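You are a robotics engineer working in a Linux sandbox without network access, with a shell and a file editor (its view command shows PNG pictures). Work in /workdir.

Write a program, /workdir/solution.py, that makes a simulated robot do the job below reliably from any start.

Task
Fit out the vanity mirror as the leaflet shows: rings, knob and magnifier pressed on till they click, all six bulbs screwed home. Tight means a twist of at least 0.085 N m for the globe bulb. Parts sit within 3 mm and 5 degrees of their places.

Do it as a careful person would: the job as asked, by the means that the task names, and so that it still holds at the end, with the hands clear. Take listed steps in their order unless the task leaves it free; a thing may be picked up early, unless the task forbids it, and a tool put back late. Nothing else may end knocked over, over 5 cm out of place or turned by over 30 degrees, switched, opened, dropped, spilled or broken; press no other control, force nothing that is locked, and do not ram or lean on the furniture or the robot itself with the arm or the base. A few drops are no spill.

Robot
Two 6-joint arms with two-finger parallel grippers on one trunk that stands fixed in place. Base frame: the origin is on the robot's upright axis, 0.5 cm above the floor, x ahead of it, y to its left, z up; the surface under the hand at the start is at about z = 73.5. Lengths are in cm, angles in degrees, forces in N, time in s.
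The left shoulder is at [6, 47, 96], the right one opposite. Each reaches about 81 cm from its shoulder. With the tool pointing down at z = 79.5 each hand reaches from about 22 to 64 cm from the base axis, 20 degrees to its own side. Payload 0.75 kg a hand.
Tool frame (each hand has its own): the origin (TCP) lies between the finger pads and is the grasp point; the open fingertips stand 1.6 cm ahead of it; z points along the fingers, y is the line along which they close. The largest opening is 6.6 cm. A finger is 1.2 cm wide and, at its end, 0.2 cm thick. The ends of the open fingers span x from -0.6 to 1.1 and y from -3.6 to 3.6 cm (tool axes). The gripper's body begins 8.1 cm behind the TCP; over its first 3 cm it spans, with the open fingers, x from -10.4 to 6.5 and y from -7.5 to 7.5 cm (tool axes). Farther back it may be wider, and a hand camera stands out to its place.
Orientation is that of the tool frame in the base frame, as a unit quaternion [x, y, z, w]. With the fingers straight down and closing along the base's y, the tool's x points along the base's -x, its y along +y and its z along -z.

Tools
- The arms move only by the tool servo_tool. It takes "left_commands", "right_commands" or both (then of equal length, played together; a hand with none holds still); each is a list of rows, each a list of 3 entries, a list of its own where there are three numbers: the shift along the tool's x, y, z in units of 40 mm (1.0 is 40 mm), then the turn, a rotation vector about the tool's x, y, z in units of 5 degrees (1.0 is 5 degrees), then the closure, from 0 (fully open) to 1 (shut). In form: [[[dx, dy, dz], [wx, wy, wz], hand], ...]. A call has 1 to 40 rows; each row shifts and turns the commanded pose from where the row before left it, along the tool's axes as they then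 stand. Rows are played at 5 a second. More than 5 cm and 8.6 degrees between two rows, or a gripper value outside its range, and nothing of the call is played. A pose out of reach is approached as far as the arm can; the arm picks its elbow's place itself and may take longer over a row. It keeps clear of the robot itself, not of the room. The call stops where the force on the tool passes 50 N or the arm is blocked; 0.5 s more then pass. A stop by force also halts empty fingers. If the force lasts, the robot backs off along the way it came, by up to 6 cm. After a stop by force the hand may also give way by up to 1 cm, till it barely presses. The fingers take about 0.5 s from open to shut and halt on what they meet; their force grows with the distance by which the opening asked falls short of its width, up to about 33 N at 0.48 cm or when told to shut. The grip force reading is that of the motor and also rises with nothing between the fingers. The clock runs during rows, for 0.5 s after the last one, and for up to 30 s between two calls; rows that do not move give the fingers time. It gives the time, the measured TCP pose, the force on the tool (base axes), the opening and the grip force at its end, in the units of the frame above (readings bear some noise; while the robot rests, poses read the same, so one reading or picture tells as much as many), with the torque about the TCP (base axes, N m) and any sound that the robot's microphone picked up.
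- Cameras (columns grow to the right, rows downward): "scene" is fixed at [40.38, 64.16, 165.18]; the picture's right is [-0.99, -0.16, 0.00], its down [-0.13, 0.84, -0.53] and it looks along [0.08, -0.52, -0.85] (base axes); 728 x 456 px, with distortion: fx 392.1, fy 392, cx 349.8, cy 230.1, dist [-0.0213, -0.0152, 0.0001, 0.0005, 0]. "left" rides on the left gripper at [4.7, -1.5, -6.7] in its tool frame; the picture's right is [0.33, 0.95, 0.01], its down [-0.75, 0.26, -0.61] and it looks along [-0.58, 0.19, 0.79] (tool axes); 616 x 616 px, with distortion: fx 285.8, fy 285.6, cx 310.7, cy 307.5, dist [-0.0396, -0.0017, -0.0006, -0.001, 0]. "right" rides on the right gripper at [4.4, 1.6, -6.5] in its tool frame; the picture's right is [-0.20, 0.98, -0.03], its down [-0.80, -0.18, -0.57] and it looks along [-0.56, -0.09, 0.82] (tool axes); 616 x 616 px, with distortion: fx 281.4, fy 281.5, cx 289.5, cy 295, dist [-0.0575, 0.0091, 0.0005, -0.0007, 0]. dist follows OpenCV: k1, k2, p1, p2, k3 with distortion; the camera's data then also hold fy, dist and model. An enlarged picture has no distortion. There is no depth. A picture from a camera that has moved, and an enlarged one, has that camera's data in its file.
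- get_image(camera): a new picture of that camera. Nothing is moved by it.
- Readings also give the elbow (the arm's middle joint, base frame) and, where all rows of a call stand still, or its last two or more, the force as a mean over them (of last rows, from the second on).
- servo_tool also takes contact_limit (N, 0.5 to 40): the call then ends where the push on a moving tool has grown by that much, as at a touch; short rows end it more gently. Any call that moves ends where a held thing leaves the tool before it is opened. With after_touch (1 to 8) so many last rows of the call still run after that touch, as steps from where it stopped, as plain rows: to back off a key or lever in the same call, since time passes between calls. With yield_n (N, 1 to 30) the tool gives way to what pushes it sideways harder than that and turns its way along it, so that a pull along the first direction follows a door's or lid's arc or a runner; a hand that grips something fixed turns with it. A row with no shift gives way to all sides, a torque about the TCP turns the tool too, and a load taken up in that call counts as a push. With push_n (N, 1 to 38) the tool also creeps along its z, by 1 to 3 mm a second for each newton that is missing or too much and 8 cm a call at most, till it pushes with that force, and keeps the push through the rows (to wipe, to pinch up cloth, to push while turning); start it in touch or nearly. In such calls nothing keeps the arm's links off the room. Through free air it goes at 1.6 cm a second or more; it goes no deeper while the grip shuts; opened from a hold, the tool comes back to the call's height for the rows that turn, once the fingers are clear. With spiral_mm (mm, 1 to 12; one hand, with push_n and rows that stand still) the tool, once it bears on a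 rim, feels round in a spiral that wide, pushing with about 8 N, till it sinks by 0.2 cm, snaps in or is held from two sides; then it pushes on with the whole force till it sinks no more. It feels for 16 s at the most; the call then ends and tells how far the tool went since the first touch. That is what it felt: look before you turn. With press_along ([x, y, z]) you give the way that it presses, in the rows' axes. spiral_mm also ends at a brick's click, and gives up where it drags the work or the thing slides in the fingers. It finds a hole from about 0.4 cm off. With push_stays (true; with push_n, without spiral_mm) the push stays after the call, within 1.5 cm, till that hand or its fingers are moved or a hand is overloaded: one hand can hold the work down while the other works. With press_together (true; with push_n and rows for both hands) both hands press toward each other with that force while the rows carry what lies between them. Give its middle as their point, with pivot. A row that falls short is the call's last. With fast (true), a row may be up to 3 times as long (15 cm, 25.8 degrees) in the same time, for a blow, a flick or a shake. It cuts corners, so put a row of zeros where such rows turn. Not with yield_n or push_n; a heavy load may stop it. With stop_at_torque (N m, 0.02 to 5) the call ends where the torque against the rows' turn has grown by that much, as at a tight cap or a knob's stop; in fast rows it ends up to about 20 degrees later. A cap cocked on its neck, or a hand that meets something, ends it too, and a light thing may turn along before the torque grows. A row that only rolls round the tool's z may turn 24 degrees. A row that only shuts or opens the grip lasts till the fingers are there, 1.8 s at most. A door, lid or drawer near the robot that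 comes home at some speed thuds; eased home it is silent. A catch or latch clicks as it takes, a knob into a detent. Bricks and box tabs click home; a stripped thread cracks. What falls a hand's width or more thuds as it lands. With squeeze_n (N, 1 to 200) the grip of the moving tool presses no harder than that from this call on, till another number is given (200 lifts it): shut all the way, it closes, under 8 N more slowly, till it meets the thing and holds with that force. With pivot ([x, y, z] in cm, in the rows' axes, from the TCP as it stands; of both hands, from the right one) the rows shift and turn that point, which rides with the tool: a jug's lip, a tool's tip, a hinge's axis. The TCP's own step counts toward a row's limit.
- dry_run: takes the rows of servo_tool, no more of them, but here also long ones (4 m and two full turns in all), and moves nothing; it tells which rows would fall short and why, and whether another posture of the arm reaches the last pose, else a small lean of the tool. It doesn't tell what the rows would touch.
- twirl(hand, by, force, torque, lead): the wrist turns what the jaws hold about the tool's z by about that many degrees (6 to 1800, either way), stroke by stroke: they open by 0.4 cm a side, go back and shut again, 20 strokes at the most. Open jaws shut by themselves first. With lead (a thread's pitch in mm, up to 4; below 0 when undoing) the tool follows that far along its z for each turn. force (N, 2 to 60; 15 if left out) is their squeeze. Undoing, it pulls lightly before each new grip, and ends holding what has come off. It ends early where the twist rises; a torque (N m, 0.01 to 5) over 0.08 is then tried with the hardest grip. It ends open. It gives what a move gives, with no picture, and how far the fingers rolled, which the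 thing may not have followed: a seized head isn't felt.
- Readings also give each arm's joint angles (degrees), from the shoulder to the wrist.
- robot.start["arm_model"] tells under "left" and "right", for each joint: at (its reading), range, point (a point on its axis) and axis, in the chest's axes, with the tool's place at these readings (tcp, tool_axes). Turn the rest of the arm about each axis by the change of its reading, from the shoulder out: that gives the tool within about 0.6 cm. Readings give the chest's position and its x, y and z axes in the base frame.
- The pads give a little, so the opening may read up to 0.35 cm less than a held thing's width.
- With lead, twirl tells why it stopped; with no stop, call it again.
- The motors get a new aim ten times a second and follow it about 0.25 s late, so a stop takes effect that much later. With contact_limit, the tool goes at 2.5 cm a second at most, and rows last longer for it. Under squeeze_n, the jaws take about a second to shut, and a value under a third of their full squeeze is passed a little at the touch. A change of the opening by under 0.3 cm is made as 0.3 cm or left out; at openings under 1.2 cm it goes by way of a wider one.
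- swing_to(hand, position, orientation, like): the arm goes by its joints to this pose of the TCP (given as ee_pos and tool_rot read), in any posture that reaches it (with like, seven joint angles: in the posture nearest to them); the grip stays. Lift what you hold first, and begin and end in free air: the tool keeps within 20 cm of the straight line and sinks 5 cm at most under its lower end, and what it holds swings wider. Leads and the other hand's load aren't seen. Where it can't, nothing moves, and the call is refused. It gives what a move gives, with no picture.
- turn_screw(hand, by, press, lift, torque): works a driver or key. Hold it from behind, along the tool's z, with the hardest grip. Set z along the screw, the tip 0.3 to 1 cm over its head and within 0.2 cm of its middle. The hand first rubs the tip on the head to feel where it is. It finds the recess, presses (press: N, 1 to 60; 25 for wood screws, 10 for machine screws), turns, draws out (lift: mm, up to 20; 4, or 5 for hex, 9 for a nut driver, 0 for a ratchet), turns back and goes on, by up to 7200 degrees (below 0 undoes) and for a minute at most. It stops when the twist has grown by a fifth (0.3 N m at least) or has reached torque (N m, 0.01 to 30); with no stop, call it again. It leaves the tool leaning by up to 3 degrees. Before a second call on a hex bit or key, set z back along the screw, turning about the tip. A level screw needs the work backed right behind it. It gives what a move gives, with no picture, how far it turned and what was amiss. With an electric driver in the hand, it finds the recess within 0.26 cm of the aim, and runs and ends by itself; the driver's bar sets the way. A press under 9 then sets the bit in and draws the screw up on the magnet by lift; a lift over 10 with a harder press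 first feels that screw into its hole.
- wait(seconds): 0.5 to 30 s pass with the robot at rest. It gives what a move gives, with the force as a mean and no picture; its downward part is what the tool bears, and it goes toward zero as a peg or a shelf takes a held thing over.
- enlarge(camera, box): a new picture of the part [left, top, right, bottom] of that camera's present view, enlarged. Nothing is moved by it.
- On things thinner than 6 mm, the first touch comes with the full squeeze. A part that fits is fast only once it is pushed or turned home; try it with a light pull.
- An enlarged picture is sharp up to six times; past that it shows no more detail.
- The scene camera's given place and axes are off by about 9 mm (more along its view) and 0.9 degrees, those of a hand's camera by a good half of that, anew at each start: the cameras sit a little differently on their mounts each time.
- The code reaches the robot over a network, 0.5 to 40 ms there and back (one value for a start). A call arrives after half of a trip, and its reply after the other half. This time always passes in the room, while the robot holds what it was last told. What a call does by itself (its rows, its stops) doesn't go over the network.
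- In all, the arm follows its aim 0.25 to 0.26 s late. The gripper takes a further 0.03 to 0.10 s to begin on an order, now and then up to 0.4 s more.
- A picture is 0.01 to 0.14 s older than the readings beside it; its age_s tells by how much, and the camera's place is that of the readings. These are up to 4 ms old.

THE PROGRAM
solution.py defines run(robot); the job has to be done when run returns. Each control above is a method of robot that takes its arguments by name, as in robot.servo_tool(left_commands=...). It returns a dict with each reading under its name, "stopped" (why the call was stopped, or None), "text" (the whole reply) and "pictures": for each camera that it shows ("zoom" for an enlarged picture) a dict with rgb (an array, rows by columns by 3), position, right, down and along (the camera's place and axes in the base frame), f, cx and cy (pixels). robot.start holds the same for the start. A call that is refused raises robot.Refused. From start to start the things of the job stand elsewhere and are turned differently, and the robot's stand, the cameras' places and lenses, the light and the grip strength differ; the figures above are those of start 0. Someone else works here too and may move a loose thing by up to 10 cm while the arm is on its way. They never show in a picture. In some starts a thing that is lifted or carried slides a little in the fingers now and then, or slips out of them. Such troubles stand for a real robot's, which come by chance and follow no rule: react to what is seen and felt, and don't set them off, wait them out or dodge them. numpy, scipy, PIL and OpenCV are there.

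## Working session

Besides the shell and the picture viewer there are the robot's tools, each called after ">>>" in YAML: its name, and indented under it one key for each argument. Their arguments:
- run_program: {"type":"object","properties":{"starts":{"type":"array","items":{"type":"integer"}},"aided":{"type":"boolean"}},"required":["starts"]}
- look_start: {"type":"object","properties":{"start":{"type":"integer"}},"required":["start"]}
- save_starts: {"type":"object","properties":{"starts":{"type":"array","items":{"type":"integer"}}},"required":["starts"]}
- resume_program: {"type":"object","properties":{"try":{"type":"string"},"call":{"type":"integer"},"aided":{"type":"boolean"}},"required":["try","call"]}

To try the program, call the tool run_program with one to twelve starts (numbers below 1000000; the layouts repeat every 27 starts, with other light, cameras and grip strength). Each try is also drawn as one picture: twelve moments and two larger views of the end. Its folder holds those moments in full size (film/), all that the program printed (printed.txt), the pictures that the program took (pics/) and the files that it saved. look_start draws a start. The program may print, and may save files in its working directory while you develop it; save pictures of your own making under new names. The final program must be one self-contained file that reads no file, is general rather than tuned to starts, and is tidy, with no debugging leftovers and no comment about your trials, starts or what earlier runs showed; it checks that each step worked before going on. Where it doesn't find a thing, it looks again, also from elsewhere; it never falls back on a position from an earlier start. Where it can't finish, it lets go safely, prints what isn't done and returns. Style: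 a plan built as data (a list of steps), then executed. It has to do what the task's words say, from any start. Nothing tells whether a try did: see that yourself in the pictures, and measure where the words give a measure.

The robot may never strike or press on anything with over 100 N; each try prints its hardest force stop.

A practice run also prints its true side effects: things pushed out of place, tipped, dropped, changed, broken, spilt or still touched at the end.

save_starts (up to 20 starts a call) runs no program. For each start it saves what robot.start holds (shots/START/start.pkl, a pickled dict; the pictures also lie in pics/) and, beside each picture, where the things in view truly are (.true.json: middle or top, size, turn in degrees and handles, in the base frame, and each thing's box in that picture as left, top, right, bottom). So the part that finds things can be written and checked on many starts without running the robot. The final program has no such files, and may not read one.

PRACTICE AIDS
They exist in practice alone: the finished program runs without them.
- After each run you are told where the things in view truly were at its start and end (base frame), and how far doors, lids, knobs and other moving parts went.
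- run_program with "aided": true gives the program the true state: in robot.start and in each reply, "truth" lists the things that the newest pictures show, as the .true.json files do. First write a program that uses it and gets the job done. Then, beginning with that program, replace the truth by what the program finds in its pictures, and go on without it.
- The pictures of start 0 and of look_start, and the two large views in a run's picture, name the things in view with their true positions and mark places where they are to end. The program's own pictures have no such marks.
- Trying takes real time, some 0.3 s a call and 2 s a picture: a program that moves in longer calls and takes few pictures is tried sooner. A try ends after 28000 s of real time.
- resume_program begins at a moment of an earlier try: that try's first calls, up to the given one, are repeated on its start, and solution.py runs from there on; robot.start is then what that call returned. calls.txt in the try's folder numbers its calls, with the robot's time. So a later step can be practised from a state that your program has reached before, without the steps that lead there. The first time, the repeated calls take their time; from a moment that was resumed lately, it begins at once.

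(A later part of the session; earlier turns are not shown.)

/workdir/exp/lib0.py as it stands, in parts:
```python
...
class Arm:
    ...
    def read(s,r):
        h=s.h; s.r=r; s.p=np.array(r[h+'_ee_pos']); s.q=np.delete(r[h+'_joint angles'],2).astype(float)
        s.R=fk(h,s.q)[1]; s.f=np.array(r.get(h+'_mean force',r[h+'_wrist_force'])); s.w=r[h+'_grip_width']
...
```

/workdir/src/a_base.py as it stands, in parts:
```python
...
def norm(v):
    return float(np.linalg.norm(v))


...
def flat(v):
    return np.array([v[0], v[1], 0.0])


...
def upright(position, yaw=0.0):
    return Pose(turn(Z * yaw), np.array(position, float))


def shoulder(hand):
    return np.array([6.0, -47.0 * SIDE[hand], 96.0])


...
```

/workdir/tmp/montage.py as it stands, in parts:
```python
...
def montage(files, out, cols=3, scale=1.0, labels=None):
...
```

```bash
cd /workdir && cat src/b_vision.py src/c_shapes.py
```

```text
# ---------------------------------------------------------------- pictures and edge fitting

GREY = np.array([0.33, 0.34, 0.33])
RED, GREEN, BLUE = np.eye(3)


class View:
    """A picture with its lens and the pose of its camera."""

    def __init__(self, picture, pose):
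        self.pose = pose
        self.image = cv2.GaussianBlur(np.asarray(picture["rgb"], np.float32), (0, 0), 0.7)
        self.size = np.array(self.image.shape[1::-1])
        self.focal = np.array([picture["f"], picture.get("fy", picture["f"])], float)
        self.centre = np.array([picture["cx"], picture["cy"]], float)
        self.dist = np.array(picture.get("dist", np.zeros(5)), float)
        self.covered = np.zeros(self.image.shape[:2], np.uint8)

    def depth(self, points):
        return (np.asarray(points) - self.pose.p) @ self.pose.R[:, 2]

    def project(self, points):
        local = (np.asarray(points, float) - self.pose.p) @ self.pose.R
        xy = local[..., :2] / np.maximum(local[..., 2:], 1e-2)
        x, y = xy[..., 0], xy[..., 1]
        r2 = np.minimum(x * x + y * y, 3.5)
        k1, k2, p1, p2, k3 = self.dist
        radial = 1.0 + r2 * (k1 + r2 * (k2 + r2 * k3))
        cx, cy = np.clip(x, -2.0, 2.0), np.clip(y, -2.0, 2.0)
        bent = np.stack([x * radial + 2 * p1 * cx * cy + p2 * (r2 + 2 * cx * cx),
                         y * radial + 2 * p2 * cx * cy + p1 * (r2 + 2 * cy * cy)], -1)
        return np.clip(bent * self.focal + self.centre, -2e4, 2e4)

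    def pixels_per_cm(self, point):
        return self.focal[0] / max(self.depth(point), 1.0)

    def sample(self, uv, image=None):
        uv = np.asarray(uv, np.float32)
        image = self.image if image is None else image
        count = uv.size // 2
        grid = np.zeros((count // 1000 + 1, 1000, 2), np.float32)
        grid.reshape(-1, 2)[:count] = uv.reshape(-1, 2)
        values = cv2.remap(image, grid, None, cv2.INTER_LINEAR, borderMode=cv2.BORDER_REPLICATE)
        return values.reshape(-1, *image.shape[2:])[:count].reshape(uv.shape[:-1] + image.shape[2:])

    def shows(self, uv):
        """Which pixels lie in the picture and are not marked as covered."""
        inside = np.all((uv > 4.0) & (uv < self.size - 5.0), axis=-1)
        return inside & (self.sample(uv, self.covered) == 0)

    def cover(self, points, margin=3):
        """Marks the convex body around these points as hiding what lies behind it."""
        points = np.asarray(points)
        points = points[self.depth(points) > 0.3]
        if len(points) >= 3:
            hull = cv2.convexHull(np.round(self.project(points)).astype(np.int32))
            cv2.fillConvexPoly(self.covered, hull, 255)
            cv2.polylines(self.covered, [hull], True, 255, 2 * margin + 1)


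@dataclass
class Contour:
    """Points of a body's edge with their normals in the picture. Along the normal `channel` rises;
    with either_way it may also fall."""
    points: np.ndarray
    normals: np.ndarray
    channel: np.ndarray
    weight: float = 1.0
    either_way: bool = False


def circle(radius, height, count=48):
    angles = np.linspace(0.0, 2.0 * np.pi, count, endpoint=False)
    return np.c_[radius * np.cos(angles), radius * np.sin(angles), np.full(count, height)]


def lathe(*profile, count=48):
    return np.concatenate([circle(radius, height, count) for radius, height in profile])


def segment(start, end, count):
    return np.asarray(start) + np.linspace(0.0, 1.0, count)[:, None] * (np.asarray(end) - start)


def outline(view, pose, points, channel, weight=1.0, either_way=False):
    """The contour around the convex hull of these points, as the view sees it."""
    world = pose(points)
    uv = view.project(world)
    if view.depth(world).min() < 1.0 or np.any(uv.max(0) < 0) or np.any(uv.min(0) > view.size):
        return []
    hull = cv2.convexHull(uv.astype(np.float32), returnPoints=False)[:, 0]
    after = np.roll(hull, -1)
    sides = uv[after] - uv[hull]
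    lengths = np.linalg.norm(sides, axis=1) + 1e-9
    ends = np.cumsum(lengths)
    count = int(np.clip(ends[-1] / 4.0, 16, 72))
    along = (np.arange(count) + 0.5) * ends[-1] / count
    k = np.searchsorted(ends, along)
    share = ((ends[k] - along) / lengths[k])[:, None]
    chosen = points[hull[k]] * share + points[after[k]] * (1.0 - share)
    normals = np.c_[sides[k, 1], -sides[k, 0]] / lengths[k, None]
    normals *= np.sign(np.sum(normals * (uv[hull[k]] - uv.mean(0))))
    return [Contour(chosen, normals, channel, weight, either_way)]


def curve(view, pose, points, outward, channel, weight=1.0, either_way=False):
    """The contour along a row of points, its normals on the side of `outward`."""
    world = pose(points)
    uv = view.project(world)
    tangent = np.gradient(uv, axis=0)
    normals = np.c_[tangent[:, 1], -tangent[:, 0]]
    normals /= np.linalg.norm(normals, axis=1, keepdims=True) + 1e-9
    beside = view.project(pose(points + 0.05 * np.asarray(outward))) - uv
    normals *= np.sign(np.sum(normals * beside, axis=1))[:, None]
    ahead = view.depth(world) > 1.0
    return [Contour(points[ahead], normals[ahead], channel, weight, either_way)]


def gather(view, pose, contours):
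    """Joins contours into arrays, leaving out the points that the view does not show."""
    contours = contours or [Contour(np.zeros((0, 3)), np.zeros((0, 2)), GREY)]
    counts = [len(c.points) for c in contours]
    columns = [np.concatenate([c.points for c in contours]), np.concatenate([c.normals for c in contours])]
    columns += [np.repeat([getattr(c, name) for c in contours], counts, axis=0)
                for name in ("channel", "weight", "either_way")]
    shown = view.shows(view.project(pose(columns[0])))
    return [column[shown] for column in columns]


def find_edges(view, uv, normals, channel, either_way, reach):
    """For each point, how far along its normal the best edge lies, and whether there is one."""
    offsets = np.arange(-reach - 1.0, reach + 1.01, 0.5)
    values = np.einsum("ijk,ik->ij", view.sample(uv[:, None] + offsets[:, None] * normals[:, None]), channel)
    rise = values[:, 2:] - values[:, :-2]
    rise = np.where(either_way[:, None], np.abs(rise), rise)
    offsets = offsets[1:-1]
    peak = (rise[:, 1:-1] >= rise[:, :-2]) & (rise[:, 1:-1] >= rise[:, 2:])
    merit = np.sqrt(np.maximum(rise[:, 1:-1], 0.0)) * peak * np.exp(-0.5 * (offsets[1:-1] / reach) ** 2)
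    k, rows = merit.argmax(1) + 1, np.arange(len(uv))
    before, top, after = rise[rows, k - 1], rise[rows, k], rise[rows, k + 1]
    fine = np.clip((before - after) / np.minimum(before - 2.0 * top + after, -1e-6), -1.0, 1.0)
    return offsets[k] + 0.25 * fine, (top > 2.5) & peak[rows, k - 1]


def contrast(view, shape, pose, shifts, gap=2.0):
    """How well the shape's contours match the picture, for each of many small shifts of its pose."""
    points, normals, channel, weight, either_way = gather(view, pose, shape(view, pose))
    if len(points) < 8:
        return np.zeros(len(shifts))
    keep = np.linspace(0, len(points) - 1, min(len(points), 160)).astype(int)
    uv = view.project(pose(points[keep])[None] + shifts[:, None])
    step = view.sample(uv + gap * normals[keep]) - view.sample(uv - gap * normals[keep])
    rise = np.einsum("ijk,jk->ij", step, channel[keep])
    rise = np.where(either_way[keep], 0.5 * np.abs(rise), rise)
    return (np.tanh(rise / 25.0) * view.shows(uv)) @ weight[keep] / weight[keep].sum()


def best_shift(view, shape, pose, axes, span, gap=2.0, depths=(0.0,)):
    """The pose, shifted along two axes by up to `span` and along the view by one of `depths`, where the
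    contours match best."""
    scale = view.pixels_per_cm(pose.p)
    marks = np.linspace(-span, span, 2 * int(np.clip(span * scale / gap, 1, 16)) + 1)
    shifts = np.stack(np.meshgrid(marks, marks), -1).reshape(-1, 2) @ np.asarray(axes)
    shifts = np.concatenate([shifts + depth * unit(pose.p - view.pose.p) for depth in depths])
    gap = max(gap, (marks[1] - marks[0]) * scale)
    return pose.shifted(shifts[contrast(view, shape, pose, shifts, gap).argmax()])


@dataclass
class Fit:
    pose: Pose
    covariance: np.ndarray
    support: float
    matches: int


def fit_pose(view, shape, prior, covariance, reaches=(6, 4, 3, 2), start=None):
    """The pose near `prior` at which the contours of shape(view, pose) lie on the picture's edges."""
    stiffness = np.linalg.inv(covariance)
    step = np.zeros(6) if start is None else prior.step_to(start)
    for reach in reaches:
        pose = prior.nudged(step)
        points, normals, channel, weight, either_way = gather(view, pose, shape(view, pose))
        if len(points) < 8:
            return Fit(prior, covariance, 0.0, 0)
        uv = view.project(pose(points))
        offsets, found = find_edges(view, uv, normals, channel, either_way, reach)
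        edges = uv + offsets[:, None] * normals

        def misses(trial):
            return np.sum((view.project(prior.nudged(trial)(points)) - edges) * normals, axis=1)

        slopes = np.array([misses(step + 1e-3 * e) - misses(step) for e in np.eye(6)]).T * 1e3
        for scale in (0.5 * reach, 0.35 * reach, 0.25 * reach):
            miss = misses(step)
            trust = found * weight / 0.8 ** 2 / (1.0 + (miss / scale) ** 2) ** 2
            information = slopes.T @ (slopes * trust[:, None]) + stiffness
            step = step - np.linalg.solve(information, slopes.T @ (trust * miss) + stiffness @ step)
    on_edge = found & (np.abs(misses(step)) < 0.5 * reaches[-1])
    support = float(on_edge @ weight / weight.sum())
    return Fit(prior.nudged(step), np.linalg.inv(information), support, int(on_edge.sum()))


def spread(*deviations):
    return np.diag(np.square(np.concatenate([np.atleast_1d(d) for d in deviations]).astype(float)))


# ---------------------------------------------------------------- shapes

FULL_OPENING, TIP_AHEAD = 6.6, 1.6

# The mirror's frame lies in the middle of its top face; the pegs are on the side of negative y.
PLATE_HALF, PLATE_HEIGHT, PLATE_ROUNDING = (15.0, 13.5), 2.6, 0.4
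GLASS_X, GLASS_Y = 8.3, (-6.4, 12.2)
SOCKETS = [np.array([x, y, 0.0]) for x in (-11.6, 11.6) for y in (-8.0, 0.5, 9.0)]
SOCKET_RADIUS, SOCKET_HEIGHT = 1.0, 1.6
THICK_PEG, THIN_PEG, PEG_HEIGHT = np.array([-3.5, -10.0, 0.0]), np.array([4.2, -10.0, 0.0]), 1.0
SOCKET_BODY = lathe((SOCKET_RADIUS, 0.0), (SOCKET_RADIUS, SOCKET_HEIGHT))


def finger_corners(sign, opening):
    """The two corners of a fingertip, and the way their edges run for each cm toward the wrist."""
    face = sign * opening / 2.0
    near, far = np.array([0.945, face + sign * 0.02, TIP_AHEAD]), np.array([-0.095, face, TIP_AHEAD])
    return near, far, np.array([0.192, sign * 0.46, -1.0]), np.array([-0.341, sign * 0.09, -1.0])


def open_fingers(view, tool):
    contours = []
    for sign in (-1.0, 1.0):
        near, far, near_edge, far_edge = finger_corners(sign, FULL_OPENING)
        inside = np.array([0.0, sign * 3.9, 0.5])
        for points in (segment(near + 0.35 * near_edge, near + 2.6 * near_edge, 14),
                       segment(far + 0.35 * far_edge, far + 3.1 * far_edge, 14),
                       segment(0.65 * near + 0.35 * far, 0.12 * near + 0.88 * far, 6)):
            contours += curve(view, tool, points, points - inside, GREY)
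    return contours


def cover_fingers(view, tool, opening):
    for sign in (-1.0, 1.0):
        near, far, near_edge, far_edge = finger_corners(sign, opening)
        back = np.linspace(0.0, 9.0, 10)[:, None]
        view.cover(tool(np.r_[near + back * near_edge, far + back * far_edge]))
        knuckle = [[x, near[1] + sign * y, z] for x, y, z in
                   ((1.8, 0.3, -2.0), (1.9, 2.6, -2.0), (1.0, 4.2, -2.2), (2.4, 0.3, -6.0), (2.4, 4.0, -6.0),
                    (-2.5, 4.5, -6.0), (-2.5, 0.8, -6.0))]
        view.cover(tool(knuckle))


def plate_contours(view, pose):
    """The plate's rounded rim and the edges of its glass."""
    eye = pose.inverse()(view.pose.p)
    contours = []
    for axis, other in ((0, 1), (1, 0)):
        for sign in (-1.0, 1.0):
            outward, along = sign * np.eye(3)[axis], np.eye(3)[other]
            facing = eye @ outward > PLATE_HALF[axis]
            height = 0.6 - PLATE_HEIGHT if facing else -PLATE_ROUNDING
            core = outward * (PLATE_HALF[axis] - PLATE_ROUNDING) + Z * height
            grazing = unit(np.cross(along, eye - core))
            grazing *= np.sign(grazing @ outward)
            reach = along * (PLATE_HALF[other] - 1.0)
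            points = segment(core - reach, core + reach, 36) + PLATE_ROUNDING * grazing
            contours += curve(view, pose, points, grazing, -RED, 0.2 if facing else 0.7)
    corners = np.array([[x, y, 0.0] for x, y in ((-GLASS_X, GLASS_Y[0]), (GLASS_X, GLASS_Y[0]),
                                                 (GLASS_X, GLASS_Y[1]), (-GLASS_X, GLASS_Y[1]))])
    for start, end in zip(corners, np.roll(corners, -1, axis=0)):
        points = segment(start, end, 26)[1:-1]
        contours += curve(view, pose, points, np.cross(unit(end - start), Z), GREY, 0.5, either_way=True)
    return contours


def bare_mirror(view, pose):
    contours = plate_contours(view, pose)
    for socket in SOCKETS:
        contours += outline(view, pose, SOCKET_BODY + socket, BLUE)
    return contours
```

```bash
cd /workdir && cat exp/lib0.py && cat tmp/k1.py tmp/k2.py && cat exp/e2.py && cat tmp/montage.py
```

```text
import pickle, math, time
import cv2
import numpy as np
from scipy.spatial.transform import Rotation as Rot
np.set_printoptions(precision=2,suppress=True,linewidth=200)
SIGN={'left':-1.0,'right':1.0}
UPPER,OFFSET,FORE,HAND=math.hypot(30,5.955),math.degrees(math.atan2(5.955,30)),30.0,19.97
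TOOL=np.array([[0,0,1.],[0,1,0],[-1,0,0]])
def rot(axis,deg):
    c,s=math.cos(math.radians(deg)),math.sin(math.radians(deg))
    if axis=='x': return np.array([[1,0,0],[0,c,-s],[0,s,c]])
    if axis=='y': return np.array([[c,0,s],[0,1,0],[-s,0,c]])
    return np.array([[c,-s,0],[s,c,0],[0,0,1]])
def shoulder(h): return np.array([6,-47*SIGN[h],96.])
def chain(h,q):
    s=SIGN[h]; A=rot('z',s*q[0]); o=shoulder(h)
    e=o+A@rot('y',q[1]+OFFSET)@[0,0,UPPER]
    B=A@rot('y',q[1]+q[2]-90); w=e+B[:,0]*FORE
    C=B@rot('x',s*q[3]); D=C@rot('y',q[4])@rot('x',s*q[5])
    return w+D[:,0]*HAND, D@TOOL, [o,o,e,w,w,w],[s*A[:,2],A[:,1],A[:,1],s*B[:,0],C[:,1],s*D[:,0]]
def fk(h,q): return chain(h,q)[:2]
def jac(h,q):
    p,R,P,A=chain(h,q)
    return np.array([np.r_[np.cross(a,p-o),a] for o,a in zip(P,A)]).T
def ik(h,p,R,near=None):
    s=SIGN[h]; w=np.asarray(p)-R[:,2]*HAND-shoulder(h); r=math.hypot(w[0],w[1]); d=math.hypot(r,w[2])
    if d>UPPER+FORE-1e-3: return None
    az=math.degrees(math.atan2(w[1],w[0]))
    a=math.degrees(math.acos((UPPER**2+d*d-FORE**2)/(2*UPPER*d))); b=math.degrees(math.acos((FORE**2+d*d-UPPER**2)/(2*FORE*d)))
    el=math.degrees(math.atan2(w[2],r)); q2=90-el-a-OFFSET; pitch=b-el
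    M=(rot('z',az)@rot('y',pitch)).T@R@TOOL.T
    q6=math.degrees(math.acos(np.clip(M[0,0],-1,1))); q5=math.degrees(math.atan2(M[1,0],-M[2,0])); 
    sols=[]
    for a5,a6 in((q5,q6),((q5+360)%360-180,-q6)):
        N=(rot('x',a5)@rot('y',a6)).T@M; a7=math.degrees(math.atan2(N[2,1],N[1,1]))
        sols.append(np.array([s*az,q2,pitch+90-q2,s*a5,a6,s*a7]))
    n5=0 if near is None else near[3]
    return min(sols,key=lambda q:abs(q[3]-n5))
def down(h,p,tilt=0,roll=0):
    "tool leaning outward by tilt in the arm plane, rolled about its z"
    d=np.asarray(p)-shoulder(h); az=math.degrees(math.atan2(d[1],d[0]))
    return rot('z',az)@rot('y',90-tilt)@TOOL@rot('z',roll)
LOG=[]
class Arm:
    def __init__(s,robot,h):
        s.robot,s.h=robot,h; s.grip=0.0; s.read(robot.start); s.qc=s.q.copy()
    def read(s,r):
        h=s.h; s.r=r; s.p=np.array(r[h+'_ee_pos']); s.q=np.delete(r[h+'_joint angles'],2).astype(float)
        s.R=fk(h,s.q)[1]; s.f=np.array(r.get(h+'_mean force',r[h+'_wrist_force'])); s.w=r[h+'_grip_width']
    def rows(s,qs,grips=None):
        rows=[]; p,R=fk(s.h,s.qc)
            p1,R1=fk(s.h,q); g=s.grip if grips is None else grips[k]
            rows.append([list(R.T@(p1-p)/4),list(Rot.from_matrix(R.T@R1).as_rotvec(degrees=True)/5),g]); p,R=p1,R1
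        return rows
    def play(s,qs,tag='',**kw):
        for i in range(0,len(qs),40):
            part=qs[i:i+40]
            r=s.robot.servo_tool(**{s.h+'_commands':s.rows(part)},**kw); s.qc=np.array(part[-1]); s.read(r)
            LOG.append(dict(h=s.h,tag=tag,qc=s.qc.copy(),q=s.q.copy(),r={k:v for k,v in r.items() if k not in('pictures','text')}))
            if r['stopped']: print('STOPPED',r['stopped'])
        return r
    def moveq(s,q,step=3.0,hold=0,tag='',**kw):
        q=np.array(q,float); n=1
        while True:
            qs=[s.qc+(q-s.qc)*(k+1)/n for k in range(n)]
            rows=s.rows(qs)
            if max(np.linalg.norm(r[0])*4 for r in rows)<=step and max(np.linalg.norm(r[1])*5 for r in rows)<=7 and np.abs(q-s.qc).max()/n<8: break
            n+=1
        return s.play(qs+[q]*hold,tag,**kw)
    def snap(s,tag,box=None,cam=None):
        cam=cam or s.h
        r=s.robot.get_image(camera=cam) if box is None else s.robot.enlarge(camera=cam,box=box)
        pic=r['pictures'][cam if box is None else 'zoom']
        LOG.append(dict(h=s.h,tag=tag,cam=cam,pic=pic,q=s.q.copy(),qc=s.qc.copy(),p=s.p.copy(),w=s.w,truth=r.get('truth')))
        return pic
def save(): pickle.dump(LOG,open('log.pkl','wb'))
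def things(r,name): return [t for t in r['truth'] if t['name']==name]
import sys,pickle; sys.path.insert(0,'tmp')
for f in('a_base','b_vision','c_shapes'): exec(open(f'src/{f}.py').read())
np.set_printoptions(precision=2,suppress=True,linewidth=200)
from montage import montage
def campose(pic):
    u,_,vt=np.linalg.svd(np.array([pic['right'],pic['down'],pic['along']],float).T); return Pose(u@vt,np.array(pic['position'],float))
d=pickle.load(open('shots/25/start.pkl','rb'))
L=[l for r in('006','007') for l in pickle.load(open(f'runs/{r}_start25/log.pkl','rb')) if 'pic' in l and (l['tag'] in('cal','other') or l['tag'].startswith(('sock','peg')) and l['tag'].endswith('full'))]
given={};mount={}
for h in SIDE:
    t=forward(h,np.delete(d['arm_model'][h]['at'],2)); t.p=np.array(d[h+'_ee_pos']); given[h]=t.inverse()@campose(d['pictures'][h])
    pic=dict(d['pictures'][h]); pic['rgb']=np.max([l['pic']['rgb'] for l in L if l['h']==h],0)
    v=View(pic,given[h]); I=upright([0,0,0]); st=best_shift(v,open_fingers,I,v.pose.R.T[:2],1.3,3,np.arange(-1.8,1.9,.3))
    f=fit_pose(v,open_fingers,I,spread([.6]*3,[.3]*3),(12,8,5,3,2),st); mount[h]=f.pose.inverse()@given[h]; print(h,I.step_to(f.pose),f.support)
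M=upright([40.4,-5.3,76.0],-96)
out=[];prev={h:np.zeros(6) for h in SIDE};ims=[]
for k,l in enumerate(L):
    h=l['h']; tool=campose(l['pic'])@given[h].inverse(); q=l['q'].copy()
    for _ in range(2):
        J=jacobian(h,q); W=np.diag([1/.01**2]*3+[1/.02**2]*3); q=q+np.linalg.solve(J.T@W@J+np.eye(6)/.05**2,J.T@W@forward(h,q).step_to(tool)+(l['q']-q)/.05**2)
    tool=forward(h,q)@upright([0,0,0]); g=tool@Pose(turn(prev[h][3:]),prev[h][:3])
    v=View(l['pic'],g@mount[h]); cover_fingers(v,g,l['w'])
    st=best_shift(v,bare_mirror,M,[X,Y],1.5,3)
    f=fit_pose(v,bare_mirror,M,spread([1.5]*3,[2]*3),(14,10,8,6,4,3,2,2),st)
    true=M@f.pose.inverse()@g; e=tool.inverse()@true; 
    if f.support>.6: prev[h]=np.r_[e.p,turn_of(e.R)]
    print(k,h,round(f.support,2),f.matches,tool.step_to(true),q); out.append((h,q,true,f.support,l['qc']-q,f.covariance,k,M@f.pose.inverse()@v.pose))
    im=l['pic']['rgb'][...,::-1].copy(); im[v.covered>0]//=2; im[...,0][v.covered>0]+=60
    for u in v.project(f.pose(gather(v,f.pose,bare_mirror(v,f.pose))[0])): cv2.circle(im,(int(u[0]+.5),int(u[1]+.5)),1,(0,0,255),-1)
    ims.append(im)
montage([ims[i] for i in(0,9,19)],'tmp/m0.png',3,1)
pickle.dump([(h,q,t.R,t.p,s,dq,c,k,cp.R,cp.p) for h,q,t,s,dq,c,k,cp in out],open('tmp/k1.pkl','wb'))
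import pickle
exec(open('src/a_base.py').read())
from scipy.optimize import least_squares
np.set_printoptions(precision=2,suppress=True,linewidth=200)
K=[k for k in pickle.load(open('tmp/k1.pkl','rb'))[:33] if k[4]>.75]
def model(h,q,t):
    tool,P,A=links(h,q); lever=np.array([np.cross(tool.p-tool.R[:,2]*8-p,-Z)@a for p,a in zip(P,A)])/50
    dq=t[:6].copy(); dq[[1,2,4]]+=t[6:9]*lever[[1,2,4]]
    T=forward(h,q+dq); T=T@Pose(turn(t[12:15]),t[9:12]); s=shoulder(h); B=Pose(turn(t[18:21]),s+t[15:18])@upright(-s)
    return B@T
for name,pri in dict(joints=[2]*6+[1e-3]*15,sag=[2]*6+[1]*3+[1e-3]*12,tool=[2]*6+[1e-3]*3+[.3]*3+[2]*3+[1e-3]*6,sagtool=[2]*6+[1]*3+[.3]*3+[2]*3+[1e-3]*6,all=[2]*6+[1]*3+[.3]*3+[2]*3+[.5]*3+[.5]*3).items():
    def res(z,raw=False):
        r=[]
        for k in K:
            t=z[:21] if k[0]=='left' else z[21:42]; e=model(k[0],k[1],t).step_to(Pose(k[2],k[3]+z[42:45])); r.append(e if raw else e/[.05,.05,.05,.15,.15,.15])
        return np.array(r) if raw else np.r_[np.ravel(r),z[:42]/np.tile(pri,2),z[42:]/.1]
    z=least_squares(res,np.zeros(45),loss='soft_l1').x; r=res(z,True)
    print(name,'rms',r.std(0),'\n L',z[:21],'\n R',z[21:])
    if name=='sagtool':
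        for k,e in zip(K,r): print(k[6],k[0],e,k[5])
def run(robot):
    arms={h:Arm(robot,h) for h in SIGN}
    m=things(robot.start,'vanity mirror')[0]; c=np.array(m['centre']); Rm=rot('z',m['yaw'])
    for h,a in arms.items(): a.moveq([10,0,80,0,90,10])
    def zoom(a,tag,P,rad):
        v=View(a.snap(tag+'_full')); u=v.project(P); s=max(52,rad*v.K[0,0]/np.linalg.norm(P-v.pos))
        a.snap(tag,[int(np.clip(u[0]-s,0,616)),int(np.clip(u[1]-s,0,616)),int(np.clip(u[0]+s,0,616)),int(np.clip(u[1]+s,0,616))])
    def go(a,p,tilt,roll=0):
        q=ik(a.h,p,down(a.h,p,tilt,roll)); a.moveq(q,hold=2)
    a=arms['right']
    for name,idx,rad in(('trim ring',1,4),('dimmer knob',0,3.5),('magnifying mirror',0,5)):
        ts=things(robot.start,name); t=min(ts,key=lambda t:abs(t['centre'][0]-44)); P=np.array(t['centre']); d=P-shoulder('right'); d[2]=0; d/=np.linalg.norm(d)
        go(a,P+[0,0,12],0); go(a,P+[0,0,6],0); zoom(a,name,P,rad)
        go(a,P-d*4+[0,0,5],35); zoom(a,name+' side',P,rad); go(a,P+[0,0,12],0)
    for nm,loc in(('sock',[11.7,-7.56,1.3]),('pegb',[4.24,-9.55,.9]),('pega',[-3.54,-9.55,.9])):
        P=c+Rm@loc; d=P-shoulder('right'); d[2]=0; d/=np.linalg.norm(d)
        go(a,P+[0,0,10],0); go(a,P+d*2+[0,0,5],0); zoom(a,nm,P,2.5); go(a,P-d*2+[0,0,4],35); zoom(a,nm+' side',P,2.5)
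    P=c+Rm@[9,-10,7]; go(a,P,0,60)
    for g in(0,.25,.5,.75,1):
        a.grip=g; a.moveq(a.qc,hold=6); a.snap(f'fing{g}'); print(g,a.w,a.r['right_grip_force'])
    a.grip=0; a.moveq([10,0,80,0,90,10])
    a=arms['left']
    for t in things(robot.start,'globe bulb'):
        P=np.array(t['centre']); print(t)
        if P[0]>55 or t['tilt']<10: continue
        d=P-shoulder('left'); d[2]=0; d/=np.linalg.norm(d)
        go(a,P+[0,0,14],0); go(a,P+d*3+[0,0,8],0); zoom(a,'bulb',P,5.5); go(a,P+[0,0,14],0)
    b=arms['right']
    go(a,np.array([40,3,100.]),0,0); go(b,np.array([36,-7,99.]),45,0)
    for roll in(0,45,90,135):
        go(a,np.array([40,3,100.]),0,roll-60); b.snap('other')
    save()
import sys, cv2, numpy as np
def montage(files, out, cols=3, scale=1.0, labels=None):
    ims=[]
    for i,f in enumerate(files):
        im=cv2.imread(f) if isinstance(f,str) else f
        im=cv2.resize(im,None,fx=scale,fy=scale,interpolation=cv2.INTER_AREA if scale<1 else cv2.INTER_CUBIC)
        lab = labels[i] if labels else (f.split('/')[-1] if isinstance(f,str) else str(i))
        cv2.putText(im,lab,(5,18),0,0.6,(0,255,255),2)
        ims.append(im)
    h=max(i.shape[0] for i in ims); w=max(i.shape[1] for i in ims)
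    rows=(len(ims)+cols-1)//cols
    M=np.zeros((rows*h,cols*w,3),np.uint8)
    for k,im in enumerate(ims):
        r,c=divmod(k,cols); M[r*h:r*h+im.shape[0],c*w:c*w+im.shape[1]]=im
    cv2.imwrite(out,M)
if __name__=='__main__':
    montage(sys.argv[4:],sys.argv[1],int(sys.argv[2]),float(sys.argv[3]))
```

View /workdir/start0/pics/000_scene.png

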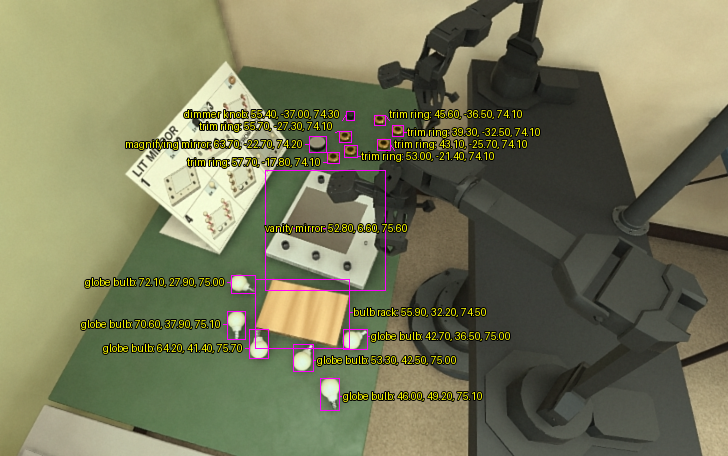

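```bash
cd /workdir && cat > tmp/v1.py <<'E'
import sys,pickle; sys.path.insert(0,'tmp')
from montage import montage
L=[l for l in pickle.load(open('runs/007_start25/log.pkl','rb')) if 'pic' in l]
print([(i,l['tag']) for i,l in enumerate(L)])
Z=[l for l in L if not l['tag'].endswith('full') and not l['tag'].startswith(('fing','other'))]
montage([l['pic']['rgb'][...,::-1].copy() for l in Z],'tmp/m0.png',5,.6,[l['tag'] for l in Z])
E
python tmp/v1.py
```

```text
[(0, 'trim ring_full'), (1, 'trim ring'), (2, 'trim ring side_full'), (3, 'trim ring side'), (4, 'dimmer knob_full'), (5, 'dimmer knob'), (6, 'dimmer knob side_full'), (7, 'dimmer knob side'), (8, 'magnifying mirror_full'), (9, 'magnifying mirror'), (10, 'magnifying mirror side_full'), (11, 'magnifying mirror side'), (12, 'sock_full'), (13, 'sock'), (14, 'sock side_full'), (15, 'sock side'), (16, 'pegb_full'), (17, 'pegb'), (18, 'pegb side_full'), (19, 'pegb side'), (20, 'pega_full'), (21, 'pega'), (22, 'pega side_full'), (23, 'pega side'), (24, 'fing0'), (25, 'fing0.25'), (26, 'fing0.5'), (27, 'fing0.75'), (28, 'fing1'), (29, 'bulb_full'), (30, 'bulb'), (31, 'bulb_full'), (32, 'bulb'), (33, 'bulb_full'), (34, 'bulb'), (35, 'other'), (36, 'other'), (37, 'other'), (38, 'other')]
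```

View /workdir/tmp/m0.png

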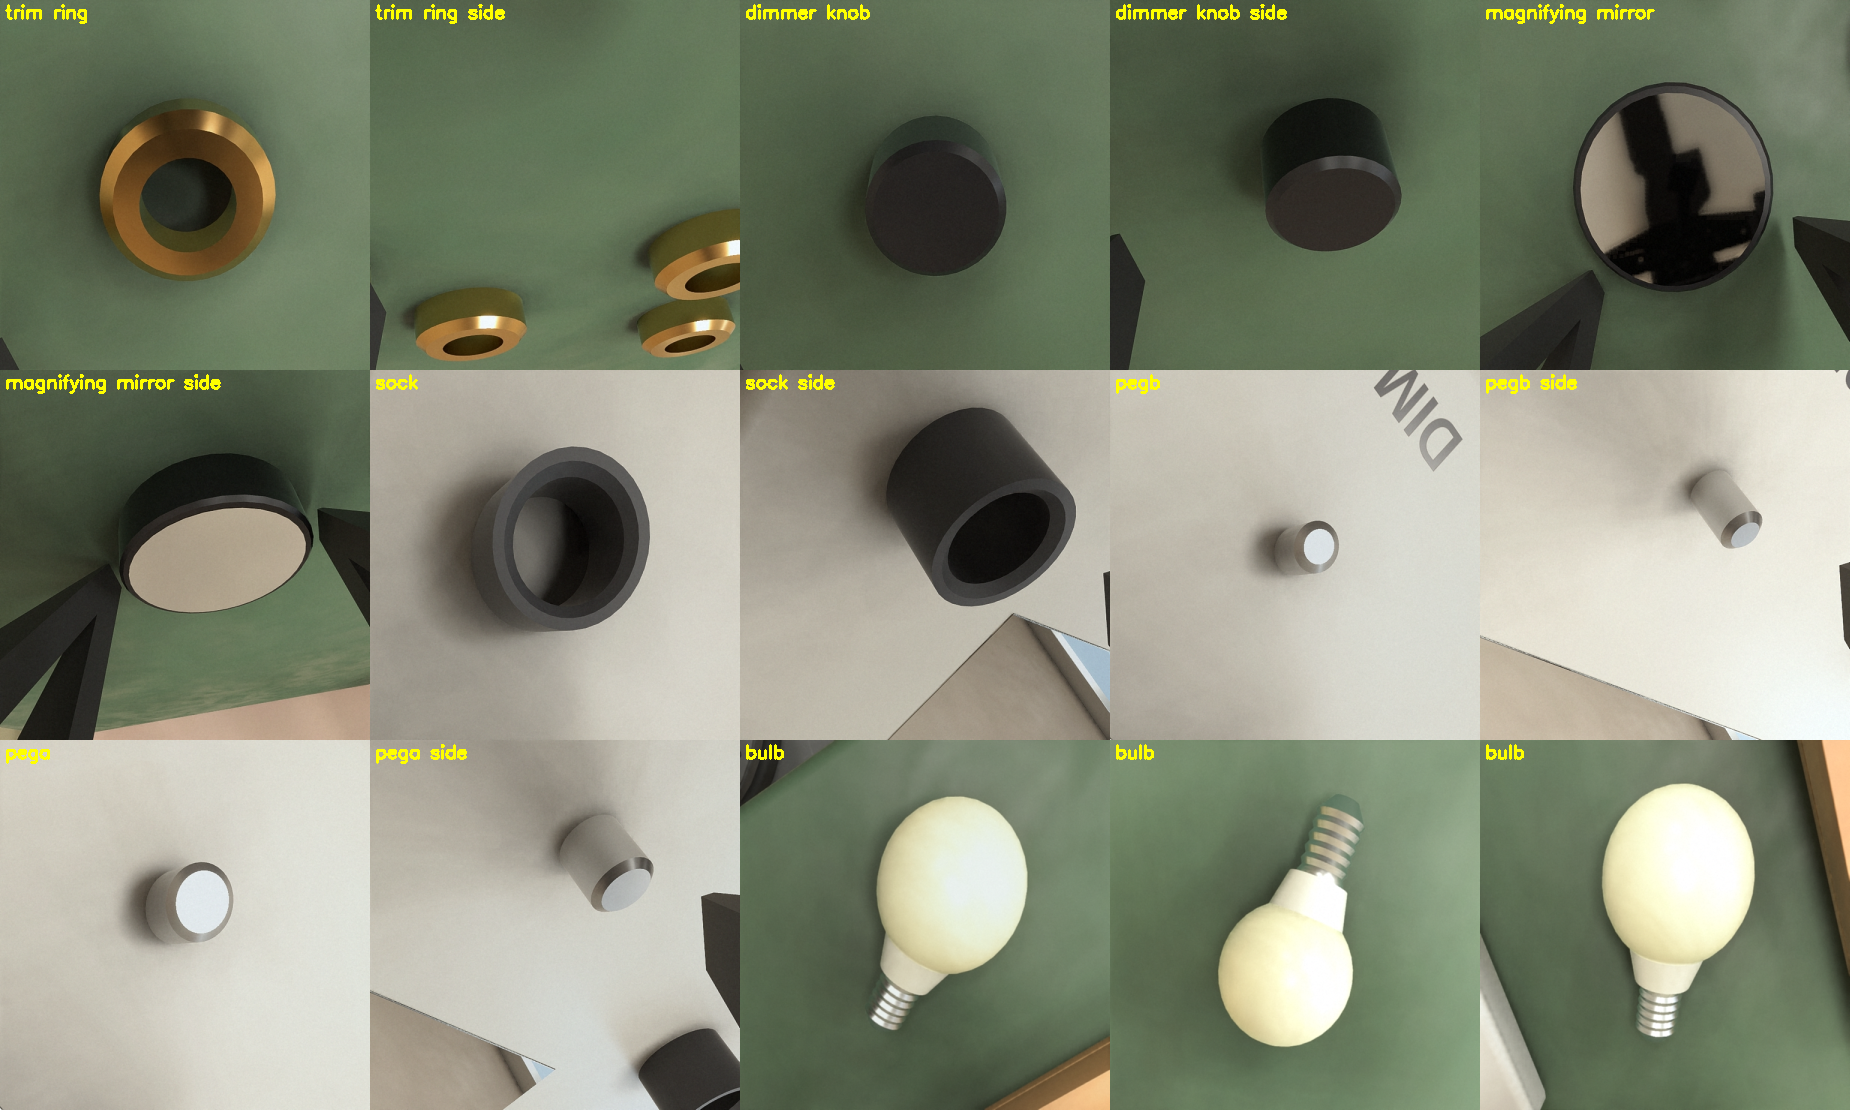

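```bash
cd /workdir && cat > tmp/r1.py <<'E'
import json,glob,os
for f in('a_base','b_vision','c_shapes'): exec(open(f'src/{f}.py').read())
np.set_printoptions(precision=0,suppress=True,linewidth=200)
def truth(n):
    T=[]
    for f in glob.glob(f'shots/{n}/pics/*.true.json')+glob.glob(f'shots/{n}/*.true.json'):
        d=json.load(open(f)); d=d if isinstance(d,list) else d.get('things',d)
        for t in d:
            if not any(t['name']==u['name'] and norm(np.subtract(t.get('centre',t.get('top')),u.get('centre',u.get('top'))))<.5 for u in T): T.append(t)
    return T
if __name__=='__main__':
  def r(h,p): return norm(flat(np.array(p)-shoulder(h)))
  for n in range(27):
    T=truth(n); m=[t for t in T if t['name']=='vanity mirror']
    if not m: continue
    M=upright(m[0]['centre'],m[0]['yaw'])
    S=[M(s) for s in SOCKETS]
    print(n,np.array(m[0]['centre'][:2]),round(m[0]['yaw']),'sock',' '.join(f"{r('left',s):.0f}/{r('right',s):.0f}" for s in S),'peg',' '.join(f"{r('left',M(s)):.0f}/{r('right',M(s)):.0f}" for s in(THICK_PEG,THIN_PEG)),
      'small',np.array([f([r('right',t['centre']) for t in T if t['name'] in('trim ring','dimmer knob','magnifying mirror')] or [0]) for f in(min,max)]),'bulb',np.sort([r('left',t['centre']) for t in T if t['name']=='globe bulb']))
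E
python tmp/r1.py
```

```text
0 [53.  7.] -102 sock 50/78 58/82 66/86 62/57 69/62 76/67 peg 51/70 56/63 small [36. 63.] bulb [38. 40. 48. 58. 65. 69.]
2 [44.  5.] -96 sock 43/72 50/75 58/79 60/51 65/55 71/61 peg 47/64 53/56 small [33. 67.] bulb [30. 33. 47. 53. 56. 58.]
3 [48. -8.] -97 sock 56/63 62/67 69/72 73/43 78/50 84/56 peg 60/55 66/48 small [32. 64.] bulb [37. 42. 50. 66. 73. 74.]
4 [47.  3.] -87 sock 46/69 52/74 59/79 66/51 70/57 75/64 peg 52/61 58/55 small [32. 61.] bulb [30. 39. 51. 60. 61. 71.]
5 [43. 13.] 5 sock 50/58 43/65 36/73 64/73 58/79 54/85 peg 56/61 60/66 small [45. 63.] bulb [24. 24. 35. 39. 60. 61.]
6 [45.  4.] -84 sock 44/68 49/73 56/79 64/50 68/57 72/63 peg 49/61 56/54 small [32. 71.] bulb [24. 35. 38. 42. 49. 59.]
8 [46.  7.] -87 sock 42/73 48/77 55/82 61/53 65/59 71/66 peg 47/65 53/58 small [33. 79.] bulb [23. 26. 30. 31. 53. 64.]
9 [48.  1.] -92 sock 49/69 56/73 63/78 67/50 72/56 78/62 peg 54/61 60/54 small [29. 60.] bulb [27. 33. 37. 50. 57. 59.]
10 [44.  0.] -95 sock 46/67 53/71 60/75 64/46 69/51 75/57 peg 51/59 57/52 small [24. 70.] bulb [34. 38. 50. 56. 67. 70.]
12 [43. -9.] -80 sock 54/55 57/61 62/67 76/40 78/48 82/56 peg 61/48 68/43 small [30. 63.] bulb [28. 34. 42. 53. 58. 63.]
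13 [46. -2.] -95 sock 50/66 56/70 63/75 68/46 72/52 78/58 peg 54/58 60/51 small [24. 58.] bulb [34. 36. 36. 55. 67. 68.]
14 [46.  2.] -93 sock 46/69 53/73 60/78 64/49 69/55 75/61 peg 51/61 57/54 small [32. 68.] bulb [30. 32. 41. 48. 54. 61.]
15 [47. -7.] 176 sock 71/72 76/66 82/61 54/58 61/50 68/43 peg 63/68 58/63 small [30. 59.] bulb [36. 39. 43. 48. 56. 62.]
17 [48. -2.] -99 sock 51/68 58/71 65/76 67/47 73/52 79/58 peg 55/59 60/53 small [30. 66.] bulb [34. 37. 54. 54. 64. 65.]
18 [42.  4.] -84 sock 42/67 47/72 53/77 62/49 66/55 70/61 peg 48/59 55/53 small [33. 66.] bulb [27. 31. 34. 53. 56. 61.]
19 [48.  1.] -95 sock 48/70 55/74 62/78 65/50 71/55 76/61 peg 52/62 58/55 small [34. 67.] bulb [30. 38. 51. 58. 65. 70.]
21 [51. -2.] -8 sock 64/50 58/58 52/65 81/66 76/71 71/78 peg 71/54 76/59 small [30. 63.] bulb [33. 37. 51. 59. 61. 64.]
22 [43. -4.] -179 sock 65/71 71/65 77/60 50/57 58/49 66/42 peg 58/67 53/62 small [30. 68.] bulb [33. 45. 60. 63. 68. 78.]
23 [48.  5.] -179 sock 64/80 69/74 74/69 46/67 53/60 60/53 peg 56/77 50/72 small [43. 71.] bulb [30. 31. 40. 44. 58. 60.]
24 [46. -4.] -96 sock 51/64 58/68 64/73 69/44 74/50 80/56 peg 56/56 62/49 small [30. 64.] bulb [33. 37. 40. 47. 55. 64.]
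25 [40. -5.] -96 sock 49/61 54/64 61/69 68/40 72/45 77/51 peg 54/52 60/45 small [28. 66.] bulb [35. 37. 44. 56. 66. 69.]
26 [41. -5.] -100 sock 49/62 55/65 62/69 67/41 72/45 77/51 peg 53/54 60/46 small [29. 60.] bulb [29. 33. 57. 62. 65. 75.]
```

```bash
cd /workdir && cat > tmp/r2.py <<'E'
import sys; sys.path.insert(0,'tmp')
from r1 import *
import pickle
np.set_printoptions(precision=1,suppress=True,linewidth=200)
def r(h,p): return norm(flat(np.array(p)-shoulder(h)))
for n in range(27):
    for t in truth(n):
        if t['name'] in('trim ring','dimmer knob','magnifying mirror','globe bulb'):
            p=t['centre']
            if min(r('left',p),r('right',p))>67.5: print(n,t['name'],p,round(r('left',p)),round(r('right',p)),t.get('yaw'),t.get('tilt'))
d=pickle.load(open('shots/8/start.pkl','rb'))
print(d['arm_model']['right']['range'])
E
python tmp/r2.py
```

```text
0 globe bulb [72.1, 27.9, 75.0] 69 100 75.0 72
3 globe bulb [68.6, 8.9, 75.5] 73 84 170.0 72
3 globe bulb [75.8, 21.3, 75.5] 74 98 -152.0 72
4 globe bulb [66.4, 10.3, 75.6] 71 83 -8.0 72
6 trim ring [65.9, -8.2, 75.1] 81 71 -158.0 0
8 trim ring [69.3, -22.5, 75.5] 94 68 160.0 0
8 magnifying mirror [64.1, 6.6, 75.6] 71 79 -77.0 0
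10 trim ring [60.9, -3.8, 74.9] 75 70 77.0 0
10 globe bulb [67.7, 14.6, 75.8] 70 87 0.0 80
13 globe bulb [70.6, 26.2, 76.4] 68 98 -169.0 80
14 trim ring [64.7, -13.6, 75.2] 84 68 -56.0 0
14 magnifying mirror [68.7, -20.7, 75.3] 92 68 -94.0 0
19 globe bulb [66.4, 12.0, 76.0] 70 84 175.0 72
22 trim ring [66.1, -16.2, 74.3] 87 68 -170.0 0
22 globe bulb [64.0, -4.9, 75.2] 78 72 -162.0 80
22 globe bulb [63.7, 10.1, 75.2] 68 81 73.0 80
23 trim ring [71.0, -18.8, 74.2] 92 71 18.0 0
25 globe bulb [73.0, 31.3, 75.1] 69 103 -53.0 80
26 globe bulb [60.5, -3.9, 75.1] 75 69 -33.0 72
[[-175.0, 175.0], [-104.0, 70.0], [0.0, 0.0], [2.0, 178.0], [-175.0, 175.0], [-105.0, 126.0], [-175.0, 175.0]]
```

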